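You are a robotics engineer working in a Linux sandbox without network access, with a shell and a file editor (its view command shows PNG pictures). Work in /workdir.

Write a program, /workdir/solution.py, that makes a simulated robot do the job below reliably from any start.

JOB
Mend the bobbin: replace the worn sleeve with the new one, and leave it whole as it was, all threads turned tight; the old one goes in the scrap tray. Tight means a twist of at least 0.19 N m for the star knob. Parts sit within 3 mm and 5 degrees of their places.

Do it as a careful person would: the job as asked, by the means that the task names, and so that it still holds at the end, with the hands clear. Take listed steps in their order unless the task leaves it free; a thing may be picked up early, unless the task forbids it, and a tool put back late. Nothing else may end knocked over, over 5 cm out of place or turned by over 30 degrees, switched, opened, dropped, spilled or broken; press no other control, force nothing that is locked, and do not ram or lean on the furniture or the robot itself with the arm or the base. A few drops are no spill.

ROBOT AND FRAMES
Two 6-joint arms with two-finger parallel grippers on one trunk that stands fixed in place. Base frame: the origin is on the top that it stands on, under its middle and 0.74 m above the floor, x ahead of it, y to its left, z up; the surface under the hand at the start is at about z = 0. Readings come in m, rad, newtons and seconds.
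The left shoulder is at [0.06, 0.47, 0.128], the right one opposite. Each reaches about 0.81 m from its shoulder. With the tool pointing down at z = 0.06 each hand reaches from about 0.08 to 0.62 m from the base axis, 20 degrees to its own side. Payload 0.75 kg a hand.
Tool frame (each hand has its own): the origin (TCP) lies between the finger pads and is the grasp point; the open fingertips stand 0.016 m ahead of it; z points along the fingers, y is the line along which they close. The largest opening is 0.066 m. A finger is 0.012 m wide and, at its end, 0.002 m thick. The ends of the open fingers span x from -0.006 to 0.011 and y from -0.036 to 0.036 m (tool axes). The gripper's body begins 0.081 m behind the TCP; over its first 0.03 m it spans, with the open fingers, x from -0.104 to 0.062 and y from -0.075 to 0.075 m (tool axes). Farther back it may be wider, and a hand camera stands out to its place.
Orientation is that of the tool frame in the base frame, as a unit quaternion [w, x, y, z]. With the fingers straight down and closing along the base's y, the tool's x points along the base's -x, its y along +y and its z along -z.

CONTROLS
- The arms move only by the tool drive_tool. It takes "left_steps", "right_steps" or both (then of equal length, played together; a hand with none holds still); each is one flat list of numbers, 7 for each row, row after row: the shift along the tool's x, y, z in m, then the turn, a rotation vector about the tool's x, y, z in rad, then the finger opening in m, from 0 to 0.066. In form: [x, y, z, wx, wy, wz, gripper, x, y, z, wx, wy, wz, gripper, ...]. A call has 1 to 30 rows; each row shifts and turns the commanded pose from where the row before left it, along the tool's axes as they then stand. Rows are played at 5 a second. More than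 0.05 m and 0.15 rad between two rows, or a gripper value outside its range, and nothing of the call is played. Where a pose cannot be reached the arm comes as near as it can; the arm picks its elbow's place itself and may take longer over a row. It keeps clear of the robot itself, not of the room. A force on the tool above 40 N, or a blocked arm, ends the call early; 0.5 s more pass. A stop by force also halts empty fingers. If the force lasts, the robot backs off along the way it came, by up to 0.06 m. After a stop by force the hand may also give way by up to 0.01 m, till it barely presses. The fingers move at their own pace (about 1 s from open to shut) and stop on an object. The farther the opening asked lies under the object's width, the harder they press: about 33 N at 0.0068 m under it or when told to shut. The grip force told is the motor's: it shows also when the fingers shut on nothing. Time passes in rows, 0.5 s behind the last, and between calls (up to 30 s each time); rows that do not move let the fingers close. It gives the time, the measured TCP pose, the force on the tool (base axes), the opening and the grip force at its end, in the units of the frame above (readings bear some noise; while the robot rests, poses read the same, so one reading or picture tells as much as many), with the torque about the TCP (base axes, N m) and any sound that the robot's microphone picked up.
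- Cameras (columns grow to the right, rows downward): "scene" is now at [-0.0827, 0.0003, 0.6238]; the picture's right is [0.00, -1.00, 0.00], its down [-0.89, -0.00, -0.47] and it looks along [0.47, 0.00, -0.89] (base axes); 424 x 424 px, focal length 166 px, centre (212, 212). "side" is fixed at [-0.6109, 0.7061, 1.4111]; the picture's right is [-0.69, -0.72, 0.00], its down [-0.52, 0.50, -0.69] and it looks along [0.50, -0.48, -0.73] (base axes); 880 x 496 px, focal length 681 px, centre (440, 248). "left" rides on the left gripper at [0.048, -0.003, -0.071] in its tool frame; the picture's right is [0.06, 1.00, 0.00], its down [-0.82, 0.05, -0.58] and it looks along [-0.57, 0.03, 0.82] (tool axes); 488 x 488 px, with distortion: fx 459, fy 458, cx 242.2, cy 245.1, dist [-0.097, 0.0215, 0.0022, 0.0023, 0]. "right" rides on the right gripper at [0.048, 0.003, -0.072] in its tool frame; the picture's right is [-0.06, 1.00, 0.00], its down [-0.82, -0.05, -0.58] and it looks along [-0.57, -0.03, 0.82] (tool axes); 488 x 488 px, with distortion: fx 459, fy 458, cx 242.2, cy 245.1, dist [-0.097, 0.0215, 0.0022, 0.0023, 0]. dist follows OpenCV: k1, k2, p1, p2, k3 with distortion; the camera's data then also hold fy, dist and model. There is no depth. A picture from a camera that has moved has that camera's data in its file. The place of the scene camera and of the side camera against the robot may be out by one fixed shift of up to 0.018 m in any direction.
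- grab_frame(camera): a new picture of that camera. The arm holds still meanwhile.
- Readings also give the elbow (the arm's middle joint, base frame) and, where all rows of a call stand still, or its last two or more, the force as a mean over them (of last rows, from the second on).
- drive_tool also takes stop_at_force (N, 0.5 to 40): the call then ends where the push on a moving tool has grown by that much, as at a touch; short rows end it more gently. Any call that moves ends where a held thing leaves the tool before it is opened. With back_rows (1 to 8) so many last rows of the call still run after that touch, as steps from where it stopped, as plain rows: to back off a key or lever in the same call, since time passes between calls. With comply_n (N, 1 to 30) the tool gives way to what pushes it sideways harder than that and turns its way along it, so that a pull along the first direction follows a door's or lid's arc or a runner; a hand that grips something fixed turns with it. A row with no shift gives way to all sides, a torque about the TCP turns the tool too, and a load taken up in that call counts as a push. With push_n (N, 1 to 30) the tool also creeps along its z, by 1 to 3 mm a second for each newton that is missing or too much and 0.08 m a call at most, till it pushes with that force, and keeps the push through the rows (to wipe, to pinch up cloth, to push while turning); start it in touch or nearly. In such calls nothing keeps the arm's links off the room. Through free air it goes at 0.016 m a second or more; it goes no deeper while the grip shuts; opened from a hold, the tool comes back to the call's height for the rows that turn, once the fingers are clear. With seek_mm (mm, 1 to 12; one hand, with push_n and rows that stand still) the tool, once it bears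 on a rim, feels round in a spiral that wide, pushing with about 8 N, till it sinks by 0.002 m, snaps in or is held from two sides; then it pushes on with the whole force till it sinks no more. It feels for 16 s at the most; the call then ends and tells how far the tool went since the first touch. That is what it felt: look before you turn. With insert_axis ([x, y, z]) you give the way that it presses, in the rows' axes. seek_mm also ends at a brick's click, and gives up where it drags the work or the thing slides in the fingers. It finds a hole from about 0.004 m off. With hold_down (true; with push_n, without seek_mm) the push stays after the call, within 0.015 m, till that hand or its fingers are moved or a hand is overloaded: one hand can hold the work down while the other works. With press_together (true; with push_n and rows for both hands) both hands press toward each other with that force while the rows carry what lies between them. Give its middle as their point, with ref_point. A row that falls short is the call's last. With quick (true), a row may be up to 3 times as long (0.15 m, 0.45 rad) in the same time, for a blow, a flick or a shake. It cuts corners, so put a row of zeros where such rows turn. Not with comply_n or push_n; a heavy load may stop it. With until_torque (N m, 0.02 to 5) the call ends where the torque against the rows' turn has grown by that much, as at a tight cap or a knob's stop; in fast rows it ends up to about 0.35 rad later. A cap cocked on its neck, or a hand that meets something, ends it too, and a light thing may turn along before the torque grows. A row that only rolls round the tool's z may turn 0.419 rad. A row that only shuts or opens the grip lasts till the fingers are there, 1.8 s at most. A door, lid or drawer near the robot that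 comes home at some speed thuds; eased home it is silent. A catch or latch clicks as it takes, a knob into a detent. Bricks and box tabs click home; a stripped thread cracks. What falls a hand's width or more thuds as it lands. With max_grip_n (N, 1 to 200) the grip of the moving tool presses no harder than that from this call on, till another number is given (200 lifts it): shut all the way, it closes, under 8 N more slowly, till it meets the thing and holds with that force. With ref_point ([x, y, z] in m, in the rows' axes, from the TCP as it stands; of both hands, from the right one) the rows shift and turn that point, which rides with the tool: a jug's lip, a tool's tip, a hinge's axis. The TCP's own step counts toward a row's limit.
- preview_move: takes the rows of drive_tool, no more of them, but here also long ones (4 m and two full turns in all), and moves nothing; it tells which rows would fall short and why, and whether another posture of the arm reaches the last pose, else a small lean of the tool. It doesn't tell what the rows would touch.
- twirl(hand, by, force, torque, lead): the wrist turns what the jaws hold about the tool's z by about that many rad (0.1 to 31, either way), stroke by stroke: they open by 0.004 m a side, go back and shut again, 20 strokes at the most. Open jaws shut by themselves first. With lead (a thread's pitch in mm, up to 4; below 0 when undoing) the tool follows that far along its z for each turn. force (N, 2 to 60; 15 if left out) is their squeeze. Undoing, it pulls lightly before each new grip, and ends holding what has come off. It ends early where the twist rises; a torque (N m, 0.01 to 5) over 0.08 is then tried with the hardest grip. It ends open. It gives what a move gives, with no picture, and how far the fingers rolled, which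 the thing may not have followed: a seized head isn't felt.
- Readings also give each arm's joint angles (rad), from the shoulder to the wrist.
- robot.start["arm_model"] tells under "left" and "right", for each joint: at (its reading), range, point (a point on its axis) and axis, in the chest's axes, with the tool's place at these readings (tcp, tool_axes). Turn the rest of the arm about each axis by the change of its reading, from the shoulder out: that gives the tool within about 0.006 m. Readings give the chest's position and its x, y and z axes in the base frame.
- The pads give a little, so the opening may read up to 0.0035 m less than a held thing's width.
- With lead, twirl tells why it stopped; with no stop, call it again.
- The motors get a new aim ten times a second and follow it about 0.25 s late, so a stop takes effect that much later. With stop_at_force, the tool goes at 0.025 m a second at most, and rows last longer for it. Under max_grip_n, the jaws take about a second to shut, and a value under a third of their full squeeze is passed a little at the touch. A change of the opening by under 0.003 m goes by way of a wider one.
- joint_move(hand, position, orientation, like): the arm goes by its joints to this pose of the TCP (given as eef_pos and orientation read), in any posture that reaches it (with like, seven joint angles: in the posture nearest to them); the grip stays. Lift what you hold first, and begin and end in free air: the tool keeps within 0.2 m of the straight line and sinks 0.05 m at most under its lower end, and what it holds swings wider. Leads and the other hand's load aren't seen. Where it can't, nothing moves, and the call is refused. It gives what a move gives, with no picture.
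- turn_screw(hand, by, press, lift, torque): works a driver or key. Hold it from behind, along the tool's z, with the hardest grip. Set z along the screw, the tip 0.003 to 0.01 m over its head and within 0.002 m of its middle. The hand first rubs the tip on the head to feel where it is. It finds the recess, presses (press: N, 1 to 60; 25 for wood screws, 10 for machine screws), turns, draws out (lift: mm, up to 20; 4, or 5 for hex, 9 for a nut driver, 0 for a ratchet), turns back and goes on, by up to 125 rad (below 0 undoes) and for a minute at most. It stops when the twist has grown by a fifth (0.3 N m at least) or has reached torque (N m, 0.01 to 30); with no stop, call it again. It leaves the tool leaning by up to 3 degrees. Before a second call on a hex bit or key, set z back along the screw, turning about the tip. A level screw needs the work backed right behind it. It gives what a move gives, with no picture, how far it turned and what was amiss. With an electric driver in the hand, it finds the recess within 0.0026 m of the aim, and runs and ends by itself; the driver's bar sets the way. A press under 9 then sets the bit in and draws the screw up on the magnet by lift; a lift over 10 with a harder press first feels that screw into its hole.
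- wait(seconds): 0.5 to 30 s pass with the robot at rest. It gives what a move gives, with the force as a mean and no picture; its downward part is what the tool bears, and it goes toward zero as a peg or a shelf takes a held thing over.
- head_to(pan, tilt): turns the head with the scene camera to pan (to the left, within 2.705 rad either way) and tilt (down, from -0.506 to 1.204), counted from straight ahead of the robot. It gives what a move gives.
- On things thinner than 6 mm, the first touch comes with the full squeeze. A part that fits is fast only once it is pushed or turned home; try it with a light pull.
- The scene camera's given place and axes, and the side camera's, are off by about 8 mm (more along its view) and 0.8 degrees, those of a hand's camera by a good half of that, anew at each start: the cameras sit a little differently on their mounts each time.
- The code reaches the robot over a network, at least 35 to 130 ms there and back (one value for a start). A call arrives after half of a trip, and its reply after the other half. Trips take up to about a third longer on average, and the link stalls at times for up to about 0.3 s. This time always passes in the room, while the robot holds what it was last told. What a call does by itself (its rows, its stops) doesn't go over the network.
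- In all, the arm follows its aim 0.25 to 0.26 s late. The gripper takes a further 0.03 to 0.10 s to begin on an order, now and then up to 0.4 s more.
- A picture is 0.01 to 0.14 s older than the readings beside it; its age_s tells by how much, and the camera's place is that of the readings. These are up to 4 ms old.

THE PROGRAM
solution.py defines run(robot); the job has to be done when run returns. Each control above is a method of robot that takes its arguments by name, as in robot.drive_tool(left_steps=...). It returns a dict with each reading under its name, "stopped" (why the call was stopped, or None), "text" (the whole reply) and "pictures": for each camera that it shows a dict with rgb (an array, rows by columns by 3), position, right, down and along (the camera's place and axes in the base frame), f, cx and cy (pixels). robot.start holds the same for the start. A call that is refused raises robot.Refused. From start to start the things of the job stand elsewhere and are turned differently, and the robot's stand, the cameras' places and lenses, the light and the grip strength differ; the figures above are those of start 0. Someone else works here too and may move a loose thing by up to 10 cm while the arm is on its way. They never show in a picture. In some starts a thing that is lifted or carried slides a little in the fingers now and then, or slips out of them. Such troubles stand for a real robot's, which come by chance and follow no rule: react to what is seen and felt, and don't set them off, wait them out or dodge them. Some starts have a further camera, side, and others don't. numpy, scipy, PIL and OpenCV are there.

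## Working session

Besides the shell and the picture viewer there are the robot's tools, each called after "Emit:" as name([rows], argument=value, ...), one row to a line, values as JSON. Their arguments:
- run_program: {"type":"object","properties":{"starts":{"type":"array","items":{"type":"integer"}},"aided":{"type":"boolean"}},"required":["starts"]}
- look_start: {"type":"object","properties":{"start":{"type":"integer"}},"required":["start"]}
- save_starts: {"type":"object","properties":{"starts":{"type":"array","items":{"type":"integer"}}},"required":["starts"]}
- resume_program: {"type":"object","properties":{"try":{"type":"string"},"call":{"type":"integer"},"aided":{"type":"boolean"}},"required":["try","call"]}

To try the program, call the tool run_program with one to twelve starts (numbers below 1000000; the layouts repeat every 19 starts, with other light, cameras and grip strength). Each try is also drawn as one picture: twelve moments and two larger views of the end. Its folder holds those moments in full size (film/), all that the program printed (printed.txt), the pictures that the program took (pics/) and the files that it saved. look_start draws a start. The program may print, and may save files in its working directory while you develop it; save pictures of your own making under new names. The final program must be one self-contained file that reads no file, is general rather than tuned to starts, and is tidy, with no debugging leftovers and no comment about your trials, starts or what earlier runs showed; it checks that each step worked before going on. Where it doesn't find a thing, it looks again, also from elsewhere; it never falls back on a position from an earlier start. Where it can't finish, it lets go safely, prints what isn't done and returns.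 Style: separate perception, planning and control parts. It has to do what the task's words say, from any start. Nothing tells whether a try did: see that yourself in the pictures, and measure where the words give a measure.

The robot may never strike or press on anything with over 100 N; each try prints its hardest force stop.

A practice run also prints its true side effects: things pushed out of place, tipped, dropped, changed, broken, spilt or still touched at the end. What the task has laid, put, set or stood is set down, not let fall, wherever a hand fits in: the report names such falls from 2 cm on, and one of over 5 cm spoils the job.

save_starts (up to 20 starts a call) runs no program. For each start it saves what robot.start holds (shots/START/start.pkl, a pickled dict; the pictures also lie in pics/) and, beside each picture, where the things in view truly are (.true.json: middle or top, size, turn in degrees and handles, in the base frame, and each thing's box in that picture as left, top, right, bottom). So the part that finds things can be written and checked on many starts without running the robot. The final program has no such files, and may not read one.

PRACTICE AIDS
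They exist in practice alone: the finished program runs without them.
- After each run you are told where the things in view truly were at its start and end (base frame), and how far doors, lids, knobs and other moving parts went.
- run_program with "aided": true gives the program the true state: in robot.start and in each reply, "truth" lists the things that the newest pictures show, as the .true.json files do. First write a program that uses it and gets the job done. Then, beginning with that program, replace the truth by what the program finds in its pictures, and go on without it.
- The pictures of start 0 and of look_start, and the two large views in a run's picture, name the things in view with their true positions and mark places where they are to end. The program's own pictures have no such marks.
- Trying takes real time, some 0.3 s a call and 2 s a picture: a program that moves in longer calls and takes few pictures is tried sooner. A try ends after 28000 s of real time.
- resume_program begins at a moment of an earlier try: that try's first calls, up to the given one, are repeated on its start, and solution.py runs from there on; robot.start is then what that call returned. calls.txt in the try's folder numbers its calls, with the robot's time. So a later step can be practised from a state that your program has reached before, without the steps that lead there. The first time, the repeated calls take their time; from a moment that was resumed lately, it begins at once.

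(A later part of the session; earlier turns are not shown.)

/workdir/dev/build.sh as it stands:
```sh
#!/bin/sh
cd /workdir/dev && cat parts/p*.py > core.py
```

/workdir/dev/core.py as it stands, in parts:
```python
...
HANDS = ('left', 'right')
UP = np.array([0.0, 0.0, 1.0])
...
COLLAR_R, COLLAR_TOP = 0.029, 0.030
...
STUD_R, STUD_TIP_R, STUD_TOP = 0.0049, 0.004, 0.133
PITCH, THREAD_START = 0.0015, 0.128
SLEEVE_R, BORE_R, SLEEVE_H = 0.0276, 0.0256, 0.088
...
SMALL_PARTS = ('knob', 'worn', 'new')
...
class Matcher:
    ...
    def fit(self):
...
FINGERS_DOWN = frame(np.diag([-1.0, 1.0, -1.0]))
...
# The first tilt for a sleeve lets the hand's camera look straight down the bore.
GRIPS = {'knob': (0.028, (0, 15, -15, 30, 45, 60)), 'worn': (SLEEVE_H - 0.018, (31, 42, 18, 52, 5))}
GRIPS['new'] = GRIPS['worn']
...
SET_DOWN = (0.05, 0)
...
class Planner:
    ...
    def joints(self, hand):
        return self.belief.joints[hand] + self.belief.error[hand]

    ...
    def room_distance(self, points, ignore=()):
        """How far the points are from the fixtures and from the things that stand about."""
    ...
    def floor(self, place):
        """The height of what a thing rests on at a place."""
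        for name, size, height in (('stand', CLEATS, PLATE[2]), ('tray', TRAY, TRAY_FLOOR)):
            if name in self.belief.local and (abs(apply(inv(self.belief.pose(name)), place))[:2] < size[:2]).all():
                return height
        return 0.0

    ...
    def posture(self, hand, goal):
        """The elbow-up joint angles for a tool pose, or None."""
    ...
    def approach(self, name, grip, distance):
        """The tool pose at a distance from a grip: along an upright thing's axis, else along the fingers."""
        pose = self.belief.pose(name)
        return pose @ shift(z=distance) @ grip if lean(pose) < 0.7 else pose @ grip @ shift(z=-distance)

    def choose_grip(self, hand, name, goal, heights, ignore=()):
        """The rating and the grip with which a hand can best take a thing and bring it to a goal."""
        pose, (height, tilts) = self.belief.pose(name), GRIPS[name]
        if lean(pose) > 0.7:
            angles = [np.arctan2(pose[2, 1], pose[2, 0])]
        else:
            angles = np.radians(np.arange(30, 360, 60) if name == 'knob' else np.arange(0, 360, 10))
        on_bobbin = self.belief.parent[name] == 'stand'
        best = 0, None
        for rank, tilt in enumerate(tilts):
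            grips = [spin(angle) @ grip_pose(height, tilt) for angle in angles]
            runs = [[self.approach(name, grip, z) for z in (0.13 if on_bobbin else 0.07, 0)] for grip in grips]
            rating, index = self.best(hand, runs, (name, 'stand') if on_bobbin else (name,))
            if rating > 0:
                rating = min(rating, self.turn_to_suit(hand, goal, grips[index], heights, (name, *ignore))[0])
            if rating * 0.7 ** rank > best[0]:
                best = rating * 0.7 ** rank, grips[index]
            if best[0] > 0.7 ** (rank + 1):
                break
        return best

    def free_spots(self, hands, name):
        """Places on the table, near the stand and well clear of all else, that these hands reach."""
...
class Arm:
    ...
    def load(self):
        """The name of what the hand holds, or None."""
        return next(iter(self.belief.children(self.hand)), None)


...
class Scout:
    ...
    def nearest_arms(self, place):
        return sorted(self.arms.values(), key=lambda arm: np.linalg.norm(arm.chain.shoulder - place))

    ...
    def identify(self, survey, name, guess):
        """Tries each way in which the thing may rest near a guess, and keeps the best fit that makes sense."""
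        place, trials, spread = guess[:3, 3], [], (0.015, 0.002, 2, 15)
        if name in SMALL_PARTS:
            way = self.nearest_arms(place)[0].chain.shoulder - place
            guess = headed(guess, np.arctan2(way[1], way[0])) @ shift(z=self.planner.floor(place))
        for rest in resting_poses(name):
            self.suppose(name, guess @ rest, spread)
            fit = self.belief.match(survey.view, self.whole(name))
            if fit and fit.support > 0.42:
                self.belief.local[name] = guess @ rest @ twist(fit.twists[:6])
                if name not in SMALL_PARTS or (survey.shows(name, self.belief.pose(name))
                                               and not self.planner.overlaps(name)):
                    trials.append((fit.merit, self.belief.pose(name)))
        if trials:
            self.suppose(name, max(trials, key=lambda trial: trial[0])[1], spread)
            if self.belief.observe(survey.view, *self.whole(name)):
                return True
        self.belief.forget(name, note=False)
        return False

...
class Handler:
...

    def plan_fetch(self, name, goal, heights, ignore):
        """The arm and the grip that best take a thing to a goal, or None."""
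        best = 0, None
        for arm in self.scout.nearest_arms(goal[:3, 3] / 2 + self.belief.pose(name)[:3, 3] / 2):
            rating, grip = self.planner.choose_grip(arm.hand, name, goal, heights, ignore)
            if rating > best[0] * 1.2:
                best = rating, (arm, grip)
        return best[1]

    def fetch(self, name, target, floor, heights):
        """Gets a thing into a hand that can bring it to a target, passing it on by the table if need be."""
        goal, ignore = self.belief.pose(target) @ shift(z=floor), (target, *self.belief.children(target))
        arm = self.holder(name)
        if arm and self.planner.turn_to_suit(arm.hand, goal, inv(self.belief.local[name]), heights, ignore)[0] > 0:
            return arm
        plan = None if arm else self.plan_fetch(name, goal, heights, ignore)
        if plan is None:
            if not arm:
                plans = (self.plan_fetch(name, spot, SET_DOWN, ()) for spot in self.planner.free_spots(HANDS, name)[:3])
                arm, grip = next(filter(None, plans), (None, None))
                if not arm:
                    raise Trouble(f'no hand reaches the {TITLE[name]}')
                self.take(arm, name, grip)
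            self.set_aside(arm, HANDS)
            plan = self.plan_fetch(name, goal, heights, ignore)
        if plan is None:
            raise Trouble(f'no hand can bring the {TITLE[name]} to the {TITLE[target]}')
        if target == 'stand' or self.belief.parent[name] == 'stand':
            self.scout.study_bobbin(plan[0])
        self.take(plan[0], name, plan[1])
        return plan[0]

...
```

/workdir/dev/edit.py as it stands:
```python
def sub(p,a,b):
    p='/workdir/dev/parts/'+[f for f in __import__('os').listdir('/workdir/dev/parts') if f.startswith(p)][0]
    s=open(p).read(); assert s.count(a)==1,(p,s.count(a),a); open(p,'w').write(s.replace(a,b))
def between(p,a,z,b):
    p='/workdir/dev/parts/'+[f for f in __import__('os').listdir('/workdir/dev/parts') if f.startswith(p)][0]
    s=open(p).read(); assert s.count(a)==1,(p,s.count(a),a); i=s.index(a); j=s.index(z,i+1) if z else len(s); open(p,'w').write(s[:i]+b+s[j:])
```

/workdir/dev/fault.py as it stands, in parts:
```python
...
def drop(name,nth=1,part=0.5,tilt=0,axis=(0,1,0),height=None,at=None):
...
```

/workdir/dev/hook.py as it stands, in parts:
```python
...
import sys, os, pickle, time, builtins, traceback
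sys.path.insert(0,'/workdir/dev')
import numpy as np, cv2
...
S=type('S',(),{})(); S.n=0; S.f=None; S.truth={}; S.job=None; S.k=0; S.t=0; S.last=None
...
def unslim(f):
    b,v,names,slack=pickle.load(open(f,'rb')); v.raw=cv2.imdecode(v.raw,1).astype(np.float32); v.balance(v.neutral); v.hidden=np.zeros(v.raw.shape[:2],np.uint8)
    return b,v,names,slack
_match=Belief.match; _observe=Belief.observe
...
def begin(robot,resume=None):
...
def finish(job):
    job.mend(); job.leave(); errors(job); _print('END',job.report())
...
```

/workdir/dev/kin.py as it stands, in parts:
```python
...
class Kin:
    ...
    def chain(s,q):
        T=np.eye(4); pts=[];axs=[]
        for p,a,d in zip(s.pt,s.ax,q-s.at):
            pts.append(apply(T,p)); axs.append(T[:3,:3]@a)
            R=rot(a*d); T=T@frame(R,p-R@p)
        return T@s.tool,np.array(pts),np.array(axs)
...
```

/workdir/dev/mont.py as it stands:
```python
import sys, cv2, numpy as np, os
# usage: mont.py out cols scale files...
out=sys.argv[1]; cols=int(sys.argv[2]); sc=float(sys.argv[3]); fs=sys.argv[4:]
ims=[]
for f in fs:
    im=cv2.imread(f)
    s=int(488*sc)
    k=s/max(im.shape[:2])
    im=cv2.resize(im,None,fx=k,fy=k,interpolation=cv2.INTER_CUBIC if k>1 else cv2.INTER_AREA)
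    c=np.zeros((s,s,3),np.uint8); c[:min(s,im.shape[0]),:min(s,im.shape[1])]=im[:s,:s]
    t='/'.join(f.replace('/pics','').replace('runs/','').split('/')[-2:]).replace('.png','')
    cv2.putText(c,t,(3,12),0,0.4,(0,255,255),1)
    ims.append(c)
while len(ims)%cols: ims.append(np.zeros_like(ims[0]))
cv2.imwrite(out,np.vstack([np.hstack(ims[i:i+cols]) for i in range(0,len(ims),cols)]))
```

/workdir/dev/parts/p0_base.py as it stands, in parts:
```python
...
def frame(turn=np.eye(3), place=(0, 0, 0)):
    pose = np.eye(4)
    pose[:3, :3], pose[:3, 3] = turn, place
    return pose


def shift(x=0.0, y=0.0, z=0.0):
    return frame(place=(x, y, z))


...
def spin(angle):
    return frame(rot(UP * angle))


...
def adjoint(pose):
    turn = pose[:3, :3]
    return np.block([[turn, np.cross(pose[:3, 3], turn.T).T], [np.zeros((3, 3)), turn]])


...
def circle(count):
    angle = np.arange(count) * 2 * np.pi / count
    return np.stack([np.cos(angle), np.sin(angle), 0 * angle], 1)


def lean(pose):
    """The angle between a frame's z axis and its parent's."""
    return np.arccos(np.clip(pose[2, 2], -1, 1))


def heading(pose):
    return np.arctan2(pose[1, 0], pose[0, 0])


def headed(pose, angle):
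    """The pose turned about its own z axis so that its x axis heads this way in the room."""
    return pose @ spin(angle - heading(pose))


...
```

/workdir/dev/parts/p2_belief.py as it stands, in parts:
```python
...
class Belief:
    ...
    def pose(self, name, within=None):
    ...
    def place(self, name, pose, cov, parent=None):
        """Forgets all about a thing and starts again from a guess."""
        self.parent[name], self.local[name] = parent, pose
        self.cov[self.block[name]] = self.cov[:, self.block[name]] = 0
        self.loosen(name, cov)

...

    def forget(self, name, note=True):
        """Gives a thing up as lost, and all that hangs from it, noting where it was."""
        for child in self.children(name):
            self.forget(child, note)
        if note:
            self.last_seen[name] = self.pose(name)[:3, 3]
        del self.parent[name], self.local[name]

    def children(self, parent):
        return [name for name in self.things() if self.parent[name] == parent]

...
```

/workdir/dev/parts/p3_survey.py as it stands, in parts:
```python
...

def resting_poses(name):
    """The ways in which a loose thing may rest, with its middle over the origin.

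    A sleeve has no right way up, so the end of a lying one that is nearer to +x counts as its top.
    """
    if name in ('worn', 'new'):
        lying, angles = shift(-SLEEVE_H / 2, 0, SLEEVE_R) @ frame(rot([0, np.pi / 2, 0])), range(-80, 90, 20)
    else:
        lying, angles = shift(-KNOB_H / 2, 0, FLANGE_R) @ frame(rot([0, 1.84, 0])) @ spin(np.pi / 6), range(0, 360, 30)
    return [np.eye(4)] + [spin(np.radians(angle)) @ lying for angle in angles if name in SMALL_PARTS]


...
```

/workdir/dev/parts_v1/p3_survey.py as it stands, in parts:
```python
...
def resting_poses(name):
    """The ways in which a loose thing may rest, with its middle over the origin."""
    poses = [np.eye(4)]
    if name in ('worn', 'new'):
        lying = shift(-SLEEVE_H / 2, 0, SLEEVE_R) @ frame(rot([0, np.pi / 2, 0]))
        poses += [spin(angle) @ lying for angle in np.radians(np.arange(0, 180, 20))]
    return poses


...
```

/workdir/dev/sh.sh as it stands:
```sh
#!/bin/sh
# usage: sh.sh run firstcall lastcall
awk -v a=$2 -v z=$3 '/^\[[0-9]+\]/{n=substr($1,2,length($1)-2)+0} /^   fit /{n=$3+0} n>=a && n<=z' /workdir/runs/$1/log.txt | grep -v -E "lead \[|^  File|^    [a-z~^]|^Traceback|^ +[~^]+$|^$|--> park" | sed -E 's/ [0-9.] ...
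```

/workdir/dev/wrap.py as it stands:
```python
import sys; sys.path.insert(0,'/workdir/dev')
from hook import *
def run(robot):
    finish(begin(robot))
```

```bash
cd /workdir/dev; cat > /tmp/e3.py <<'EOF'
import sys; sys.path.insert(0,'/workdir/dev')
from edit import *
sub('p2','''    def forget(self, name, note=True):''','''    def turn_over(self, name):
        """Takes a sleeve's other end for its top."""
        flip, change = shift(z=SLEEVE_H) @ frame(np.diag([1.0, -1.0, -1.0])), np.eye(len(self.cov))
        change[self.block[name], self.block[name]] = adjoint(flip)
        self.local[name], self.cov = self.local[name] @ flip, change @ self.cov @ change.T

    def forget(self, name, note=True):''')
between('p3','def resting_poses(name):','    if name in (','''def resting_poses(name):
    """The ways in which a loose thing may rest, with its middle over the origin."""
''')
sub('p3',"range(-80, 90, 20)","range(0, 180, 20)")
sub('p4',"(31, 42, 18, 52, 5)","(31, 42, 18, 52, 5, 62)")
sub('p4',"(0, 15, -15, 30, 45, 60)","(0, 15, -15, 30, 45, 60, 72)")
sub('p6','''        if name in SMALL_PARTS:
            way = self.nearest_arms(place)[0].chain.shoulder - place
            guess = headed(guess, np.arctan2(way[1], way[0])) @ shift(z=self.planner.floor(place))
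''','')
sub('p6',"        place, trials, spread = guess[:3, 3], [], (0.015, 0.002, 2, 15)\n","        guess, trials, spread = guess @ shift(z=self.planner.floor(guess[:3, 3])), [], (0.015, 0.002, 2, 15)\n")
between('p6','    def plan_fetch(self, name, goal, heights, ignore):','    def fetch(','''    def plan_fetch(self, name, goal, heights, ignore):
        """The arm and the grip that best take a thing to a goal, or None. A lying sleeve has two ends to try."""
        ends = 2 if name != 'knob' and lying(self.belief.pose(name)) else 1
        for end in range(ends):
            if end:
                self.belief.turn_over(name)
            best = 0, None
            for arm in self.scout.nearest_arms(goal[:3, 3] / 2 + self.belief.pose(name)[:3, 3] / 2):
                rating, grip = self.planner.choose_grip(arm.hand, name, goal, heights, ignore)
                if rating > best[0] * 1.2:
                    best = rating, (arm, grip)
            if best[1]:
                return best[1]
        return None

''')
sub('p0','''def heading(pose):''','''def lying(pose):
    return lean(pose) > 0.7


def heading(pose):''')
sub('p4',"return pose @ shift(z=distance) @ grip if lean(pose) < 0.7 else pose @ grip @ shift(z=-distance)","return pose @ grip @ shift(z=-distance) if lying(pose) else pose @ shift(z=distance) @ grip")
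sub('p4',"        if lean(pose) > 0.7:","        if lying(pose):")
EOF
python3 /tmp/e3.py && ./build.sh && cat > t_lie.py <<'EOF'
import pickle,sys,time
from hook import *
import hook
S.f=open('/dev/null','w')
rng=np.random.default_rng(1)
for name,ck in (('new','05_fit_the_new_sleeve'),('knob','06_put_the_star_knob_back')):
    res=[]
    for k in range(40):
        job,_,_=pickle.load(open(f'../runs/026_start{[23,24,25][k%3]}/ck_{ck}.pkl','rb')); b=job.belief; H=job.handler
        for h in HANDS: b.joints[h]=job.planner.posture(h,shift(*b.chain[h].shoulder+[0.2,0,0.2])@FINGERS_DOWN)
        st=b.pose('stand')[:3,3]; p0=b.pose(name)[:3,3]
        while True:
            p=(p0+(st-p0)*rng.uniform(0,.6)+rng.normal(size=3)*0.05)*[1,1,0]
            if job.planner.room_distance(p[None]+UP*0.02,(name,))[0]>0.045 and p[0]>0.02: break
        T=shift(*p)@spin(rng.uniform(0,6.3))@resting_poses(name)[1]; b.place(name,T,np.eye(6)*1e-6)
        heights=(STUD_TOP+0.03,COLLAR_TOP if name=='new' else THREAD_START); t0=time.time()
        plan=H.plan_fetch(name,b.pose('stand'),heights,('stand',*b.children('stand'))); kind='direct'
        if not plan:
            plan=next(filter(None,(H.plan_fetch(name,s,SET_DOWN,()) for s in job.planner.free_spots(HANDS,name)[:3])),None); kind='aside'
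        tilt=round(np.degrees(np.arccos(-plan[1][2,2]))) if plan else None
        res.append(f'{kind}:{plan[0].hand[0]}{tilt}' if plan else f'NONE{p[:2].round(2)}{round(np.degrees(np.arctan2(T[1,2],T[0,2])))}')
    print(name,res)
EOF
export OMP_NUM_THREADS=1 OPENBLAS_NUM_THREADS=1; time python3 t_lie.py
```

```text
new ['direct:r42', 'direct:r62', 'direct:r42', 'direct:r62', 'direct:l52', 'direct:r62', 'NONE[ 0.12 -0.25]46', 'NONE[ 0.1  -0.12]-9', 'direct:r52', 'direct:r62', 'direct:r42', 'direct:r42', 'direct:r42', 'direct:r42', 'direct:r42', 'direct:r42', 'direct:r42', 'direct:r62', 'direct:r62', 'NONE[ 0.11 -0.06]153', 'direct:r62', 'direct:r62', 'direct:r42', 'direct:r62', 'direct:r52', 'direct:r62', 'direct:r52', 'NONE[ 0.15 -0.3 ]-120', 'NONE[ 0.15 -0.07]147', 'direct:r62', 'direct:r42', 'NONE[ 0.11 -0.06]159', 'direct:r52', 'direct:r42', 'direct:r62', 'direct:r42', 'direct:r62', 'NONE[ 0.1  -0.11]-12', 'direct:r42', 'direct:r62']
knob ['direct:r72', 'NONE[0.34 0.07]149', 'NONE[ 0.19 -0.2 ]-2', 'direct:r72', 'NONE[0.35 0.17]-46', 'NONE[ 0.09 -0.09]-4', 'direct:r60', 'NONE[0.32 0.2 ]-169', 'NONE[ 0.1  -0.08]179', 'direct:r60', 'NONE[0.37 0.09]-171', 'direct:r60', 'direct:r60', 'direct:l60', 'NONE[ 0.08 -0.11]115', 'direct:r60', 'NONE[0.37 0.13]-88', 'direct:r60', 'direct:r72', 'direct:l60', 'direct:r60', 'direct:r72', 'direct:l60', 'NONE[ 0.07 -0.14]70', 'direct:r60', 'NONE[0.33 0.14]120', 'NONE[ 0.06 -0.12]4', 'direct:r72', 'direct:l60', 'NONE[ 0.09 -0.16]20', 'direct:r72', 'NONE[0.38 0.07]-152', 'NONE[ 0.19 -0.17]35', 'direct:r60', 'NONE[0.37 0.13]-87', 'direct:r72', 'direct:r60', 'direct:l60', 'direct:r60', 'direct:r60']
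real	0m25.449s
user	0m25.181s
sys	0m0.056s
```

```bash
cd /workdir; cat > solution.py <<'EOF'
import sys; sys.path.insert(0,'/workdir/dev')
from fault import *
def run(robot):
    job=begin(robot,'/workdir/runs/026_start23/ck_05_fit_the_new_sleeve.pkl')
    drop('new',1,0.2,tilt=45,axis=(1,-1,0),height=0.075,at=(0.22,-0.28))
    drop('knob',1,0.2,tilt=70,axis=(1,0.5,0),height=0.075,at=(0.28,-0.2))
    finish(job)
EOF
```

```text
(no output)
```

Emit:
resume_program(try="026_start23", call=143, aided=true)

```text
start 23: the program ran to its end; ended at 897 s after 178 calls; force stops 0; side effects: none; picture: runs/030_start23/film.png
truly, at the start (base frame, m): new sleeve middle [0.11, -0.242, 0.044], turned 4.0 degrees; star knob middle [0.165, -0.08, 0.135], turned -90.0 degrees; worn sleeve middle [0.165, -0.08, 0.074], turned -90.0 degrees; drum scrap top [0.165, 0.15, 0.004], turned -87.0 degrees; leaflet middle [0.462, -0.403, 0.133], turned -90.0 degrees; leaflet middle [0.409, 0.83, 0.133], turned -90.0 degrees; bobbin stand middle [0.165, -0.08, 0.067], turned -90.0 degrees
truly, at the end (base frame, m): new sleeve middle [0.165, -0.079, 0.074], turned -111.0 degrees; star knob middle [0.288, -0.263, 0.023], turned 90.0 degrees; worn sleeve middle [0.167, 0.155, 0.048], turned -126.0 degrees; drum scrap top [0.165, 0.15, 0.004], turned -87.0 degrees; leaflet middle [0.462, -0.403, 0.133], turned -90.0 degrees
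  step 01_fit_the_new_sleeve call 143 t=0
[call 161 t=374.9] Could not fit the new sleeve this time: forced drop
  step 02_find_the_new_sleeve call 167 t=383.2
  step 03_fit_the_new_sleeve call 172 t=397.4
  step 04_put_the_star_knob_back call 228 t=495.1
[call 246 t=544.5] Could not put the star knob back this time: forced drop
  step 05_find_the_star_knob call 252 t=553.0
[call 321 t=896.8] END Not done: find the star knob, put the star knob back, tighten the star knob.
```

```bash
cd /workdir; dev/sh.sh 030_start23 252 262 170 | grep -E "identify|inspect|fit |knob:|NOT|!!!|find|take" | head -50; f=runs/030_start23/fit; ls $f/25[2-9]*knob.jpg | head -14 > /tmp/l; python3 dev/mont.py pics/m.png 5 0.55 $(head -13 /tmp/l)
```

```text
=== checkpoint 05_find_the_star_knob at call 252 t=553.0
--> find knob
--> inspect knob 
--> identify knob [ 0.292 -0.264 0. ]
 fit right 257 knob 0.26 n=141 each [0.26] |u| 0.2 [-1.7 1.5 0.2][ 0.1 -0.4 0.6]
 fit right 257 knob 0.39 n=189 each [0.39] |u| 0.5 [ 2.2 -0.3 -4.6][-0.1 0.5 -0.1]
 fit right 257 knob 0.39 n=189 each [0.39] |u| 2.0 [ 6.8 8.9 -1.7][ 24.8 -13.9 7.7]
 fit right 257 knob 0.20 n=184 each [0.2] |u| 0.8 [4.1 8.2 3.1][-4.4 2. -0.9]
 fit right 257 knob 0.17 n=186 each [0.17] |u| 0.9 [ -7. -11. 3.8][-2. 0.4 -0.8]
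 fit right 257 knob 0.17 n=182 each [0.17] |u| 0.7 [-1.8 -2.3 -1.9][-5.8 4.2 -2.3]
 fit right 257 knob 0.24 n=182 each [0.24] |u| 2.0 [-0.3 1.6 7.1][-22.7 12.4 -7. ]
 fit right 257 knob 0.21 n=172 each [0.21] |u| 0.7 [1.2 5.5 8.5][ 0.3 0.1 -0.2]
 fit right 257 knob 0.19 n=183 each [0.19] |u| 1.0 [ 3.6 11. 9.8][ 6.4 -4. 2. ]
 fit right 257 knob 0.19 n=187 each [0.19] |u| 0.6 [-2.2 -5.6 0.2][-5. 2.3 -1.3]
 fit right 257 knob 0.19 n=189 each [0.19] |u| 0.9 [ 1. -0.4 -1.5][ 2.6 -3.4 1.4]
 fit right 257 knob 0.19 n=188 each [0.19] |u| 0.9 [-4.3 -6.8 0.9][ 4.2 -1. 1.2]
 fit right 257 knob 0.39 n=189 each [0.39] |u| 2.0 [-4. -9. -2.3][-24.9 14.9 -7.8]
<-- identify = False
--> identify knob [ 0.31 -0.269 0. ]
 fit right 257 knob 0.26 n=141 each [0.26] |u| 1.3 [-19.3 6.6 0.2][ 0.1 -0.2 0.7]
 fit right 257 knob 0.40 n=189 each [0.4] |u| 1.6 [ 9.5 1.8 -21.5][-0.3 0.6 -0.1]
 fit right 257 knob 0.39 n=189 each [0.39] |u| 2.4 [ 15.8 19.1 -13.8][ 24.8 -13.9 7.8]
 fit right 257 knob 0.19 n=184 each [0.19] |u| 1.9 [14.1 23.1 -1.1][-4.4 2.1 -0.7]
 fit right 257 knob 0.17 n=184 each [0.17] |u| 0.7 [0.5 4.9 8.6][-1.2 0.1 -0.4]
 fit right 257 knob 0.17 n=182 each [0.17] |u| 1.3 [ 1.4 10.5 10.9][-5.8 4.2 -2.2]
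 fit right 257 knob 0.19 n=184 each [0.19] |u| 0.7 [-2.4 1.8 10.4][ 0.5 -0.8 0.5]
 fit right 257 knob 0.23 n=186 each [0.23] |u| 0.8 [-4.4 -5.4 4.8][-0.7 -0.9 -0.3]
 fit right 257 knob 0.19 n=186 each [0.19] |u| 0.8 [ -7.2 -10. 4.3][-2.6 1.1 -0.9]
 fit right 257 knob 0.18 n=186 each [0.18] |u| 1.3 [-3.5 -7.6 -1.9][12.1 -6.8 3.9]
 fit right 257 knob 0.19 n=188 each [0.19] |u| 1.4 [ -9.5 -19.2 -5.1][-1.5 0.7 -0.5]
 fit right 257 knob 0.19 n=188 each [0.19] |u| 1.7 [ -7.5 -19.6 -12.1][ 4.3 -1.2 0.8]
 fit right 257 knob 0.39 n=189 each [0.39] |u| 2.5 [ -1. -15.9 -19.6][-25. 14.8 -8. ]
<-- identify = False
<-- inspect = False
--> inspect knob 
--> identify knob [-0.055 0.553 0. ]
 fit left 261 knob 0.16 n=151 each [0.16] |u| 2.1 [-0.2 32.6 0.2][-0.1 0.3 -1. ]
 fit left 261 knob 0.16 n=168 each [0.16] |u| 2.1 [-6.2 2.6 24.9][-15.5 8.5 -4.8]
 fit left 261 knob 0.14 n=185 each [0.14] |u| 1.6 [12.6 19.9 -1.8][-0.7 -0.6 0. ]
 fit left 261 knob 0.18 n=166 each [0.18] |u| 2.3 [-1.7 12.9 28.4][13.7 -7.4 4.3]
 fit left 261 knob 0.21 n=171 each [0.21] |u| 2.1 [-15.4 -16. 20.3][ 4.3 -3.3 1.3]
 fit left 261 knob 0.19 n=179 each [0.19] |u| 2.4 [-14.8 -22.5 5.4][13.1 -6.5 3.9]
 fit left 261 knob 0.20 n=188 each [0.2] |u| 2.0 [ -0.7 -11.9 -17.1][12.4 -8.9 4.1]
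 fit left 261 knob 0.16 n=190 each [0.16] |u| 2.6 [-19.8 -33.3 1.7][-16.6 9.7 -5.2]
 fit left 261 knob 0.15 n=190 each [0.15] |u| 2.1 [-10.6 -26.2 -13.9][ 3.3 -1.9 0.7]
 fit left 261 knob 0.20 n=193 each [0.2] |u| 2.4 [ -1.9 -21.2 -29.1][-9.4 5.4 -3. ]
 fit left 261 knob 0.34 n=194 each [0.34] |u| 2.5 [ 8.8 2. -23.4][-2.5 -2.8 -0.2]
 fit left 261 knob 0.23 n=190 each [0.23] |u| 2.6 [18.9 34.3 3. ][14.9 -9.9 4.8]
 fit left 261 knob 0.17 n=163 each [0.17] |u| 2.6 [-5.1 11.4 35.2][12.2 -5.9 3.6]
<-- identify = False
```

View /workdir/pics/m.png

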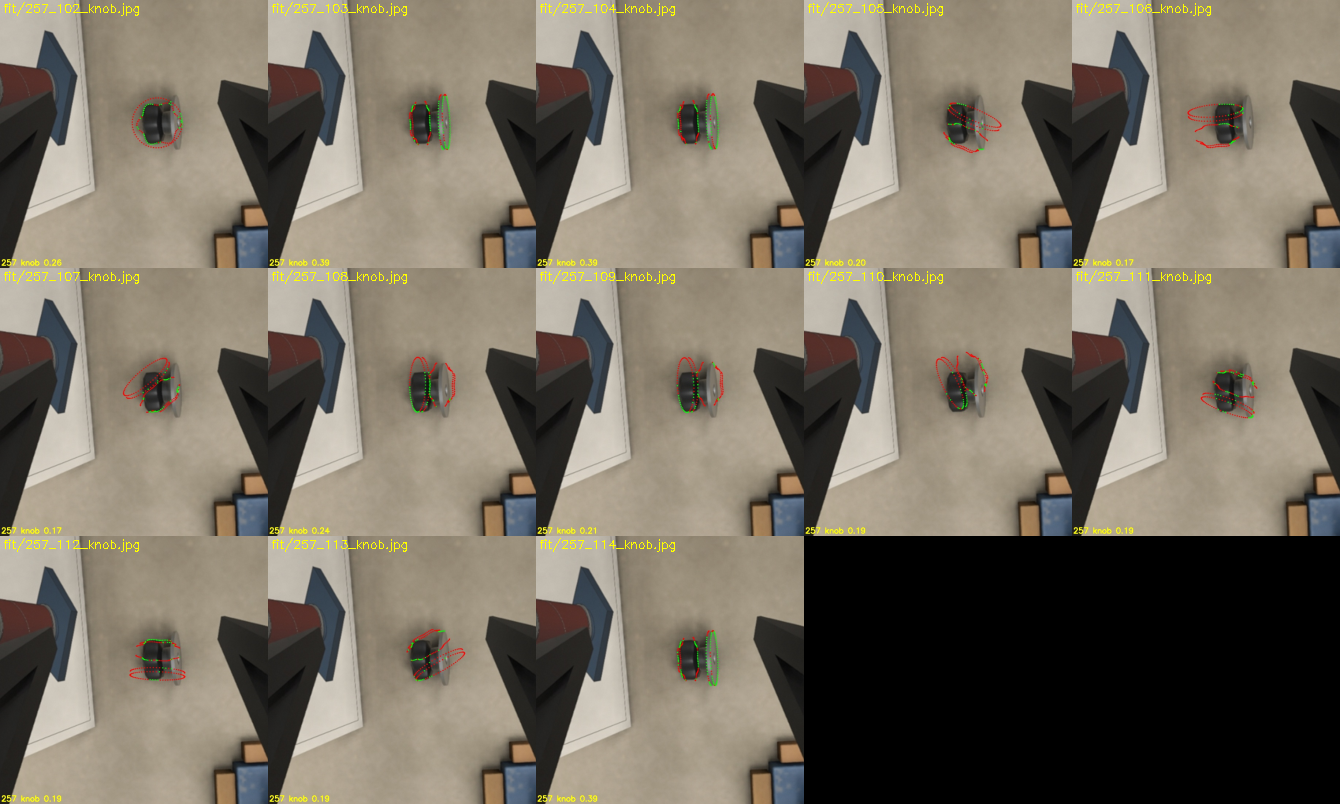

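```bash
cd /workdir/dev; export OMP_NUM_THREADS=1 OPENBLAS_NUM_THREADS=1; cat > t_k.py <<'EOF'
import sys,hook
from hook import *
ims=[]
for f in sys.argv[1:]:
    b,v,names,slack=unslim(f); fit=hook._match(b,v,names,slack); print(f[-20:],round(fit.support,2),len(fit.weight),fit.twists[:3]*1e3,np.degrees(fit.twists[3:6]))
    c=fit.samples.pixel.mean(0); r=max(abs(fit.samples.pixel-c).max()*1.15,30); k=330/r
    M=np.array([[k,0,330-k*c[0]],[0,k,330-k*c[1]]]); im=cv2.warpAffine((255*(np.clip(v.raw,0,255)/255)**.7).astype(np.uint8)[:,:,::-1],M,(660,660),flags=cv2.INTER_CUBIC); raw=im.copy()
    for p,w in zip(fit.samples.pixel,fit.weight): cv2.circle(im,tuple(int(x) for x in (p-c)*k+330),3,(0,255,0) if w>.3 else (0,0,255),-1)
    ims.append(np.hstack([raw,im]))
cv2.imwrite('../pics/m.png',np.vstack(ims))
EOF
python3 t_k.py ../runs/030_start23/fit/257_103_knob.pkl
```

```text
fit/257_103_knob.pkl 0.4 189 [ 2.7902 -0.2592 -4.5283] [-0.4009  0.6181 -0.1302]
```

View /workdir/pics/m.png

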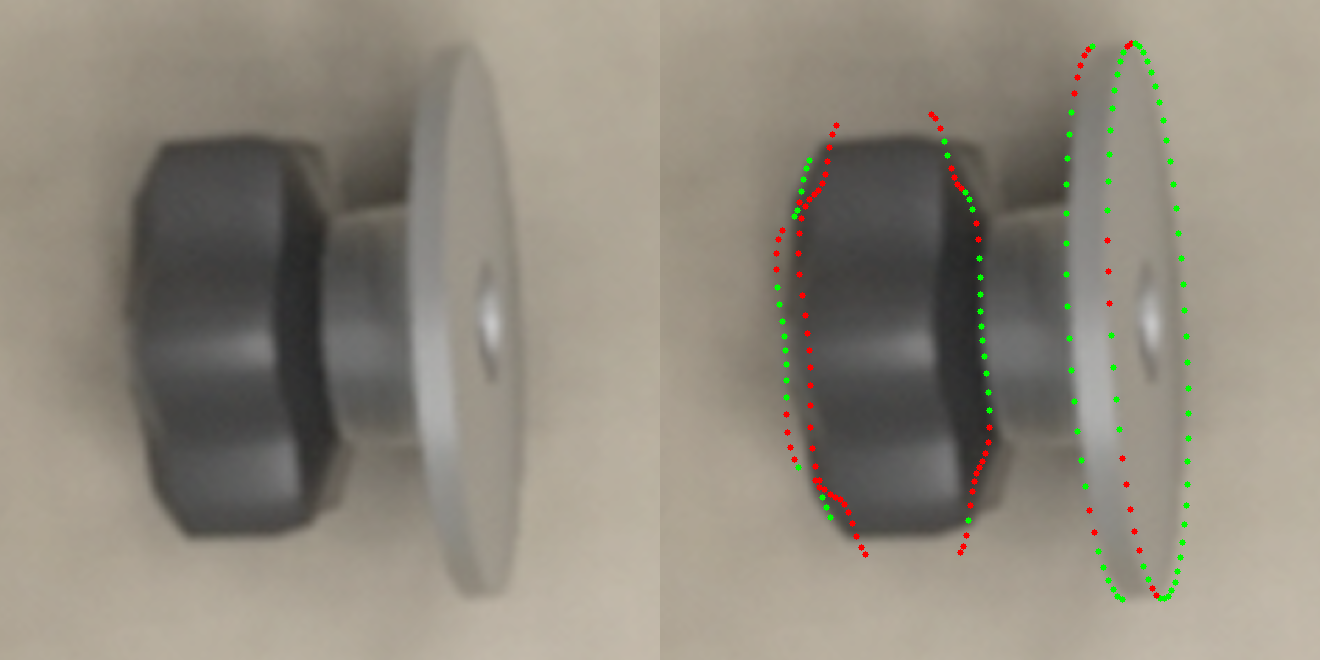

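```bash
cd /workdir; cp dev/wrap.py solution.py
```

```text
(no output)
```

Emit:
run_program(starts=[28,29,30,31,32,33,34,35,36,37,38,39], aided=true)

```text
start 28: the program ran to its end; ended at 698 s after 344 calls; force stops 0; side effects: none; picture: runs/031_start28/film.png
truly, at the start (base frame, m): new sleeve middle [0.305, -0.171, 0.044], turned 135.0 degrees; star knob middle [0.165, -0.08, 0.135], turned -90.0 degrees; worn sleeve middle [0.165, -0.08, 0.074], turned -90.0 degrees; drum scrap top [0.165, 0.15, 0.004], turned -87.0 degrees; leaflet middle [0.445, -0.468, 0.133], turned -79.0 degrees; bobbin stand middle [0.165, -0.08, 0.067], turned -90.0 degrees; scrap tray middle [0.165, 0.15, 0.018], turned -87.0 degrees
truly, at the end (base frame, m): new sleeve middle [0.165, -0.079, 0.074], turned 42.0 degrees; star knob middle [0.165, -0.079, 0.135], turned 89.0 degrees; worn sleeve middle [0.172, 0.152, 0.048], turned -136.0 degrees; drum scrap top [0.165, 0.15, 0.004], turned -87.0 degrees; leaflet middle [0.445, -0.468, 0.133], turned -79.0 degrees
  step 01_survey_the_table call 0 t=0
  step 02_unscrew_the_star_knob call 15 t=28.3
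  step 03_put_the_star_knob_aside call 94 t=221.3
  step 04_scrap_the_worn_sleeve call 104 t=241.4
  step 05_fit_the_new_sleeve call 150 t=343.9
  step 06_put_the_star_knob_back call 206 t=440.8
  step 07_tighten_the_star_knob call 240 t=501.9
[call 344 t=698.1] END The bobbin is mended.

start 29: the program ran to its end; ended at 739 s after 353 calls; force stops 0; side effects: none; picture: runs/031_start29/film.png
truly, at the start (base frame, m): new sleeve middle [0.151, -0.173, 0.044], turned 24.0 degrees; star knob middle [0.215, -0.03, 0.135], turned -90.0 degrees; worn sleeve middle [0.215, -0.03, 0.074], turned -90.0 degrees; drum scrap top [0.215, 0.2, 0.004], turned -87.0 degrees; bobbin stand middle [0.215, -0.03, 0.067], turned -90.0 degrees; leaflet middle [0.434, -0.336, 0.133], turned -78.0 degrees; scrap tray middle [0.215, 0.2, 0.018], turned -87.0 degrees
truly, at the end (base frame, m): new sleeve middle [0.214, -0.031, 0.074], turned -57.0 degrees; star knob middle [0.214, -0.031, 0.135], turned -1.0 degrees; worn sleeve middle [0.218, 0.205, 0.048], turned -120.0 degrees; drum scrap top [0.215, 0.2, 0.004], turned -87.0 degrees; leaflet middle [0.434, -0.336, 0.133], turned -78.0 degrees; scrap tray middle [0.215, 0.2, 0.018], turned -87.0 degrees
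  step 01_survey_the_table call 0 t=0
  step 02_unscrew_the_star_knob call 17 t=35.9
  step 03_put_the_star_knob_aside call 100 t=236.7
  step 04_scrap_the_worn_sleeve call 111 t=261.3
  step 05_fit_the_new_sleeve call 159 t=379.4
  step 06_put_the_star_knob_back call 214 t=477.3
  step 07_tighten_the_star_knob call 248 t=537.3
[call 353 t=739.3] END The bobbin is mended.

start 30: the program ran to its end; ended at 668 s after 327 calls; force stops 0; side effects: none; picture: runs/031_start30/film.png
truly, at the start (base frame, m): new sleeve middle [0.254, -0.41, 0.044], turned 130.0 degrees; star knob middle [0.265, -0.08, 0.135], turned -90.0 degrees; worn sleeve middle [0.265, -0.08, 0.074], turned -90.0 degrees; drum scrap top [0.265, 0.15, 0.004], turned -87.0 degrees; bobbin stand middle [0.265, -0.08, 0.067], turned -90.0 degrees; leaflet middle [0.547, -0.404, 0.133], turned -84.0 degrees; scrap tray middle [0.265, 0.15, 0.018], turned -87.0 degrees
truly, at the end (base frame, m): new sleeve middle [0.266, -0.079, 0.074], turned 80.0 degrees; star knob middle [0.266, -0.079, 0.135], turned 138.0 degrees; worn sleeve middle [0.264, 0.156, 0.048], turned -136.0 degrees; drum scrap top [0.265, 0.15, 0.004], turned -87.0 degrees; leaflet middle [0.547, -0.404, 0.133], turned -84.0 degrees
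  step 01_survey_the_table call 0 t=0
  step 02_unscrew_the_star_knob call 15 t=29.9
  step 03_put_the_star_knob_aside call 80 t=194.9
  step 04_scrap_the_worn_sleeve call 90 t=216.1
  step 05_fit_the_new_sleeve call 137 t=322.7
  step 06_put_the_star_knob_back call 195 t=422.2
  step 07_tighten_the_star_knob call 233 t=488.4
[call 327 t=668.1] END The bobbin is mended.

start 31: the program ran to its end; ended at 632 s after 333 calls; force stops 0; side effects: none; picture: runs/031_start31/film.png
truly, at the start (base frame, m): new sleeve middle [0.266, -0.364, 0.044], turned -160.0 degrees; star knob middle [0.215, -0.13, 0.135], turned -90.0 degrees; worn sleeve middle [0.215, -0.13, 0.074], turned -90.0 degrees; drum scrap top [0.215, 0.1, 0.004], turned -87.0 degrees; leaflet middle [0.486, -0.447, 0.133], turned -109.0 degrees; leaflet middle [0.459, 0.78, 0.133], turned -90.0 degrees
truly, at the end (base frame, m): new sleeve middle [0.215, -0.129, 0.074], turned -109.0 degrees; star knob middle [0.215, -0.129, 0.135], turned 82.0 degrees; worn sleeve middle [0.22, 0.104, 0.048], turned -100.0 degrees; drum scrap top [0.215, 0.1, 0.004], turned -87.0 degrees; leaflet middle [0.486, -0.447, 0.133], turned -109.0 degrees; leaflet middle [0.459, 0.78, 0.133], turned -90.0 degrees
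  step 01_survey_the_table call 0 t=0
  step 02_unscrew_the_star_knob call 15 t=22.5
  step 03_put_the_star_knob_aside call 97 t=209.8
  step 04_scrap_the_worn_sleeve call 107 t=228.8
  step 05_fit_the_new_sleeve call 143 t=296.7
  step 06_put_the_star_knob_back call 200 t=386.0
  step 07_tighten_the_star_knob call 236 t=448.4
[call 333 t=631.9] END The bobbin is mended.

start 32: the program ran to its end; ended at 695 s after 332 calls; force stops 0; side effects: none; picture: runs/031_start32/film.png
truly, at the start (base frame, m): new sleeve middle [0.109, -0.222, 0.044], turned 58.0 degrees; star knob middle [0.165, 0.02, 0.135], turned -90.0 degrees; worn sleeve middle [0.165, 0.02, 0.074], turned -90.0 degrees; drum scrap top [0.165, 0.25, 0.004], turned -87.0 degrees; leaflet middle [0.337, -0.335, 0.133], turned -84.0 degrees; bobbin stand middle [0.165, 0.02, 0.067], turned -90.0 degrees; scrap tray middle [0.165, 0.25, 0.018], turned -87.0 degrees
truly, at the end (base frame, m): new sleeve middle [0.165, 0.019, 0.074], turned -74.0 degrees; star knob middle [0.165, 0.019, 0.135], turned 48.0 degrees; worn sleeve middle [0.172, 0.259, 0.048], turned -117.0 degrees; drum scrap top [0.165, 0.25, 0.004], turned -87.0 degrees; leaflet middle [0.337, -0.335, 0.133], turned -84.0 degrees; scrap tray middle [0.165, 0.25, 0.018], turned -87.0 degrees
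  step 01_survey_the_table call 0 t=0
  step 02_unscrew_the_star_knob call 17 t=35.0
  step 03_put_the_star_knob_aside call 86 t=203.6
  step 04_scrap_the_worn_sleeve call 97 t=226.7
  step 05_fit_the_new_sleeve call 132 t=292.6
  step 06_put_the_star_knob_back call 199 t=439.8
  step 07_tighten_the_star_knob call 240 t=518.9
[call 332 t=694.9] END The bobbin is mended.

start 33: the program ran to its end; ended at 680 s after 332 calls; force stops 0; side effects: none; picture: runs/031_start33/film.png
truly, at the start (base frame, m): new sleeve middle [0.066, -0.152, 0.044], turned 100.0 degrees; star knob middle [0.215, -0.13, 0.135], turned -90.0 degrees; worn sleeve middle [0.215, -0.13, 0.074], turned -90.0 degrees; drum scrap top [0.215, 0.1, 0.004], turned -87.0 degrees; leaflet middle [0.421, -0.419, 0.133], turned -85.0 degrees; bobbin stand middle [0.215, -0.13, 0.067], turned -90.0 degrees; leaflet middle [0.459, 0.78, 0.133], turned -90.0 degrees
truly, at the end (base frame, m): new sleeve middle [0.214, -0.131, 0.074], turned 80.0 degrees; star knob middle [0.214, -0.131, 0.135], turned 28.0 degrees; worn sleeve middle [0.214, 0.104, 0.048], turned -31.0 degrees; drum scrap top [0.215, 0.1, 0.004], turned -87.0 degrees; leaflet middle [0.421, -0.419, 0.133], turned -85.0 degrees; leaflet middle [0.459, 0.78, 0.133], turned -90.0 degrees; bobbin stand middle [0.214, -0.131, 0.067], turned -90.0 degrees
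  step 01_survey_the_table call 0 t=0
  step 02_unscrew_the_star_knob call 13 t=19.7
  step 03_put_the_star_knob_aside call 92 t=212.6
  step 04_scrap_the_worn_sleeve call 103 t=238.9
  step 05_fit_the_new_sleeve call 143 t=315.3
  step 06_put_the_star_knob_back call 199 t=417.1
  step 07_tighten_the_star_knob call 237 t=487.7
[call 332 t=679.6] END The bobbin is mended.

start 34: the program ran to its end; ended at 641 s after 185 calls; force stops 0; side effects: none; picture: runs/031_start34/film.png
truly, at the start (base frame, m): new sleeve middle [0.368, -0.192, 0.044], turned 102.0 degrees; star knob middle [0.215, -0.03, 0.135], turned -90.0 degrees; worn sleeve middle [0.215, -0.03, 0.074], turned -90.0 degrees; drum scrap top [0.215, 0.2, 0.004], turned -87.0 degrees; bobbin stand middle [0.215, -0.03, 0.067], turned -90.0 degrees; scrap tray middle [0.215, 0.2, 0.018], turned -87.0 degrees; leaflet middle [0.555, -0.394, 0.133], turned -89.0 degrees
truly, at the end (base frame, m): new sleeve middle [0.368, -0.192, 0.044], turned 102.0 degrees; star knob middle [0.047, -0.088, 0.016], turned -36.0 degrees; worn sleeve middle [0.215, -0.03, 0.074], turned -89.0 degrees; drum scrap top [0.215, 0.2, 0.004], turned -87.0 degrees; leaflet middle [0.555, -0.394, 0.133], turned -89.0 degrees; scrap tray middle [0.215, 0.2, 0.018], turned -87.0 degrees
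  step 01_survey_the_table call 0 t=0
  step 02_unscrew_the_star_knob call 16 t=34.9
  step 03_put_the_star_knob_aside call 96 t=225.2
[call 98 t=232.1] Could not put the star knob aside this time: the right hand was stopped: stopped in row 20 (right hand): the held thing left the tool; the commanded pose is now the measured one
  step 04_find_the_star_knob call 104 t=238.8
[call 185 t=641.1] END Not done: find the star knob, scrap the worn sleeve, fit the new sleeve, put the star knob back, tighten the star knob.

start 35: the program ran to its end; ended at 734 s after 352 calls; force stops 0; side effects: none; picture: runs/031_start35/film.png
truly, at the start (base frame, m): new sleeve middle [0.209, -0.24, 0.044], turned -27.0 degrees; star knob middle [0.215, -0.03, 0.135], turned -90.0 degrees; worn sleeve middle [0.215, -0.03, 0.074], turned -90.0 degrees; drum scrap top [0.215, 0.2, 0.004], turned -87.0 degrees; bobbin stand middle [0.215, -0.03, 0.067], turned -90.0 degrees; scrap tray middle [0.215, 0.2, 0.018], turned -87.0 degrees; leaflet middle [0.519, -0.373, 0.133], turned -75.0 degrees
truly, at the end (base frame, m): new sleeve middle [0.215, -0.03, 0.074], turned -110.0 degrees; star knob middle [0.215, -0.03, 0.135], turned 78.0 degrees; worn sleeve middle [0.223, 0.205, 0.048], turned -117.0 degrees; drum scrap top [0.215, 0.2, 0.004], turned -87.0 degrees; leaflet middle [0.519, -0.373, 0.133], turned -75.0 degrees; scrap tray middle [0.215, 0.2, 0.018], turned -87.0 degrees
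  step 01_survey_the_table call 0 t=0
  step 02_unscrew_the_star_knob call 16 t=34.9
  step 03_put_the_star_knob_aside call 99 t=233.6
  step 04_scrap_the_worn_sleeve call 109 t=253.4
  step 05_fit_the_new_sleeve call 155 t=371.1
  step 06_put_the_star_knob_back call 209 t=470.4
  step 07_tighten_the_star_knob call 249 t=542.5
[call 352 t=734.0] END The bobbin is mended.

start 36: the program ran to its end; ended at 730 s after 357 calls; force stops 0; side effects: none; picture: runs/031_start36/film.png
truly, at the start (base frame, m): new sleeve middle [0.138, -0.171, 0.044], turned -14.0 degrees; star knob middle [0.215, -0.03, 0.135], turned -90.0 degrees; worn sleeve middle [0.215, -0.03, 0.074], turned -90.0 degrees; drum scrap top [0.215, 0.2, 0.004], turned -87.0 degrees; bobbin stand middle [0.215, -0.03, 0.067], turned -90.0 degrees; scrap tray middle [0.215, 0.2, 0.018], turned -87.0 degrees; leaflet middle [0.411, -0.323, 0.133], turned -87.0 degrees
truly, at the end (base frame, m): new sleeve middle [0.215, -0.031, 0.074], turned -85.0 degrees; star knob middle [0.215, -0.031, 0.135], turned 19.0 degrees; worn sleeve middle [0.22, 0.204, 0.048], turned -120.0 degrees; drum scrap top [0.215, 0.2, 0.004], turned -87.0 degrees; leaflet middle [0.411, -0.323, 0.133], turned -87.0 degrees; scrap tray middle [0.215, 0.2, 0.018], turned -87.0 degrees
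  step 01_survey_the_table call 0 t=0
  step 02_unscrew_the_star_knob call 16 t=31.6
  step 03_put_the_star_knob_aside call 93 t=220.5
  step 04_scrap_the_worn_sleeve call 103 t=241.7
  step 05_fit_the_new_sleeve call 149 t=358.6
  step 06_put_the_star_knob_back call 204 t=456.8
  step 07_tighten_the_star_knob call 244 t=522.5
[call 357 t=730.0] END The bobbin is mended.

start 37: the program ran to its end; ended at 695 s after 348 calls; force stops 0; side effects: none; picture: runs/031_start37/film.png
truly, at the start (base frame, m): new sleeve middle [0.11, -0.229, 0.044], turned -115.0 degrees; star knob middle [0.265, -0.08, 0.135], turned -90.0 degrees; worn sleeve middle [0.265, -0.08, 0.074], turned -90.0 degrees; drum scrap top [0.265, 0.15, 0.004], turned -87.0 degrees; bobbin stand middle [0.265, -0.08, 0.067], turned -90.0 degrees; scrap tray middle [0.265, 0.15, 0.018], turned -87.0 degrees; leaflet middle [0.474, -0.44, 0.133], turned -74.0 degrees
truly, at the end (base frame, m): new sleeve middle [0.265, -0.08, 0.074], turned -43.0 degrees; star knob middle [0.264, -0.08, 0.135], turned 80.0 degrees; worn sleeve middle [0.273, 0.151, 0.048], turned -69.0 degrees; drum scrap top [0.265, 0.15, 0.004], turned -87.0 degrees; leaflet middle [0.474, -0.44, 0.133], turned -74.0 degrees
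  step 01_survey_the_table call 0 t=0
  step 02_unscrew_the_star_knob call 14 t=29.3
  step 03_put_the_star_knob_aside call 92 t=213.6
  step 04_scrap_the_worn_sleeve call 102 t=233.7
  step 05_fit_the_new_sleeve call 146 t=334.8
  step 06_put_the_star_knob_back call 206 t=443.8
  step 07_tighten_the_star_knob call 242 t=503.4
[call 348 t=695.4] END The bobbin is mended.

start 38: the program ran to its end; ended at 734 s after 362 calls; force stops 0; side effects: none; picture: runs/031_start38/film.png
truly, at the start (base frame, m): new sleeve middle [0.248, -0.271, 0.044], turned -35.0 degrees; star knob middle [0.215, -0.03, 0.135], turned -90.0 degrees; worn sleeve middle [0.215, -0.03, 0.074], turned -90.0 degrees; drum scrap top [0.215, 0.2, 0.004], turned -87.0 degrees; bobbin stand middle [0.215, -0.03, 0.067], turned -90.0 degrees; scrap tray middle [0.215, 0.2, 0.018], turned -87.0 degrees; leaflet middle [0.548, -0.406, 0.133], turned -87.0 degrees
truly, at the end (base frame, m): new sleeve middle [0.215, -0.031, 0.074], turned -105.0 degrees; star knob middle [0.215, -0.031, 0.135], turned 39.0 degrees; worn sleeve middle [0.222, 0.207, 0.048], turned -130.0 degrees; drum scrap top [0.215, 0.2, 0.004], turned -87.0 degrees; leaflet middle [0.548, -0.406, 0.133], turned -87.0 degrees; scrap tray middle [0.215, 0.2, 0.018], turned -87.0 degrees
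  step 01_survey_the_table call 0 t=0
  step 02_unscrew_the_star_knob call 16 t=32.4
  step 03_put_the_star_knob_aside call 102 t=227.4
  step 04_scrap_the_worn_sleeve call 114 t=251.5
  step 05_fit_the_new_sleeve call 160 t=371.9
  step 06_put_the_star_knob_back call 213 t=468.0
  step 07_tighten_the_star_knob call 256 t=542.8
[call 362 t=733.7] END The bobbin is mended.

start 39: the program ran to its end; ended at 698 s after 323 calls; force stops 0; side effects: none; picture: runs/031_start39/film.png
truly, at the start (base frame, m): new sleeve middle [0.103, -0.019, 0.044], turned -13.0 degrees; star knob middle [0.265, 0.02, 0.135], turned -90.0 degrees; worn sleeve middle [0.265, 0.02, 0.074], turned -90.0 degrees; drum scrap top [0.265, 0.25, 0.004], turned -87.0 degrees; bobbin stand middle [0.265, 0.02, 0.067], turned -90.0 degrees; scrap tray middle [0.265, 0.25, 0.018], turned -87.0 degrees; leaflet middle [0.371, -0.333, 0.133], turned -90.0 degrees
truly, at the end (base frame, m): new sleeve middle [0.265, 0.021, 0.074], turned -111.0 degrees; star knob middle [0.265, 0.02, 0.135], turned 178.0 degrees; worn sleeve middle [0.27, 0.258, 0.048], turned -58.0 degrees; drum scrap top [0.265, 0.25, 0.004], turned -87.0 degrees; leaflet middle [0.371, -0.333, 0.133], turned -90.0 degrees; scrap tray middle [0.265, 0.25, 0.018], turned -87.0 degrees
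  step 01_survey_the_table call 0 t=0
  step 02_unscrew_the_star_knob call 15 t=30.5
  step 03_put_the_star_knob_aside call 79 t=196.7
  step 04_scrap_the_worn_sleeve call 90 t=218.6
  step 05_fit_the_new_sleeve call 126 t=284.5
  step 06_put_the_star_knob_back call 195 t=437.0
  step 07_tighten_the_star_knob call 237 t=526.8
[call 323 t=697.7] END The bobbin is mended.
```

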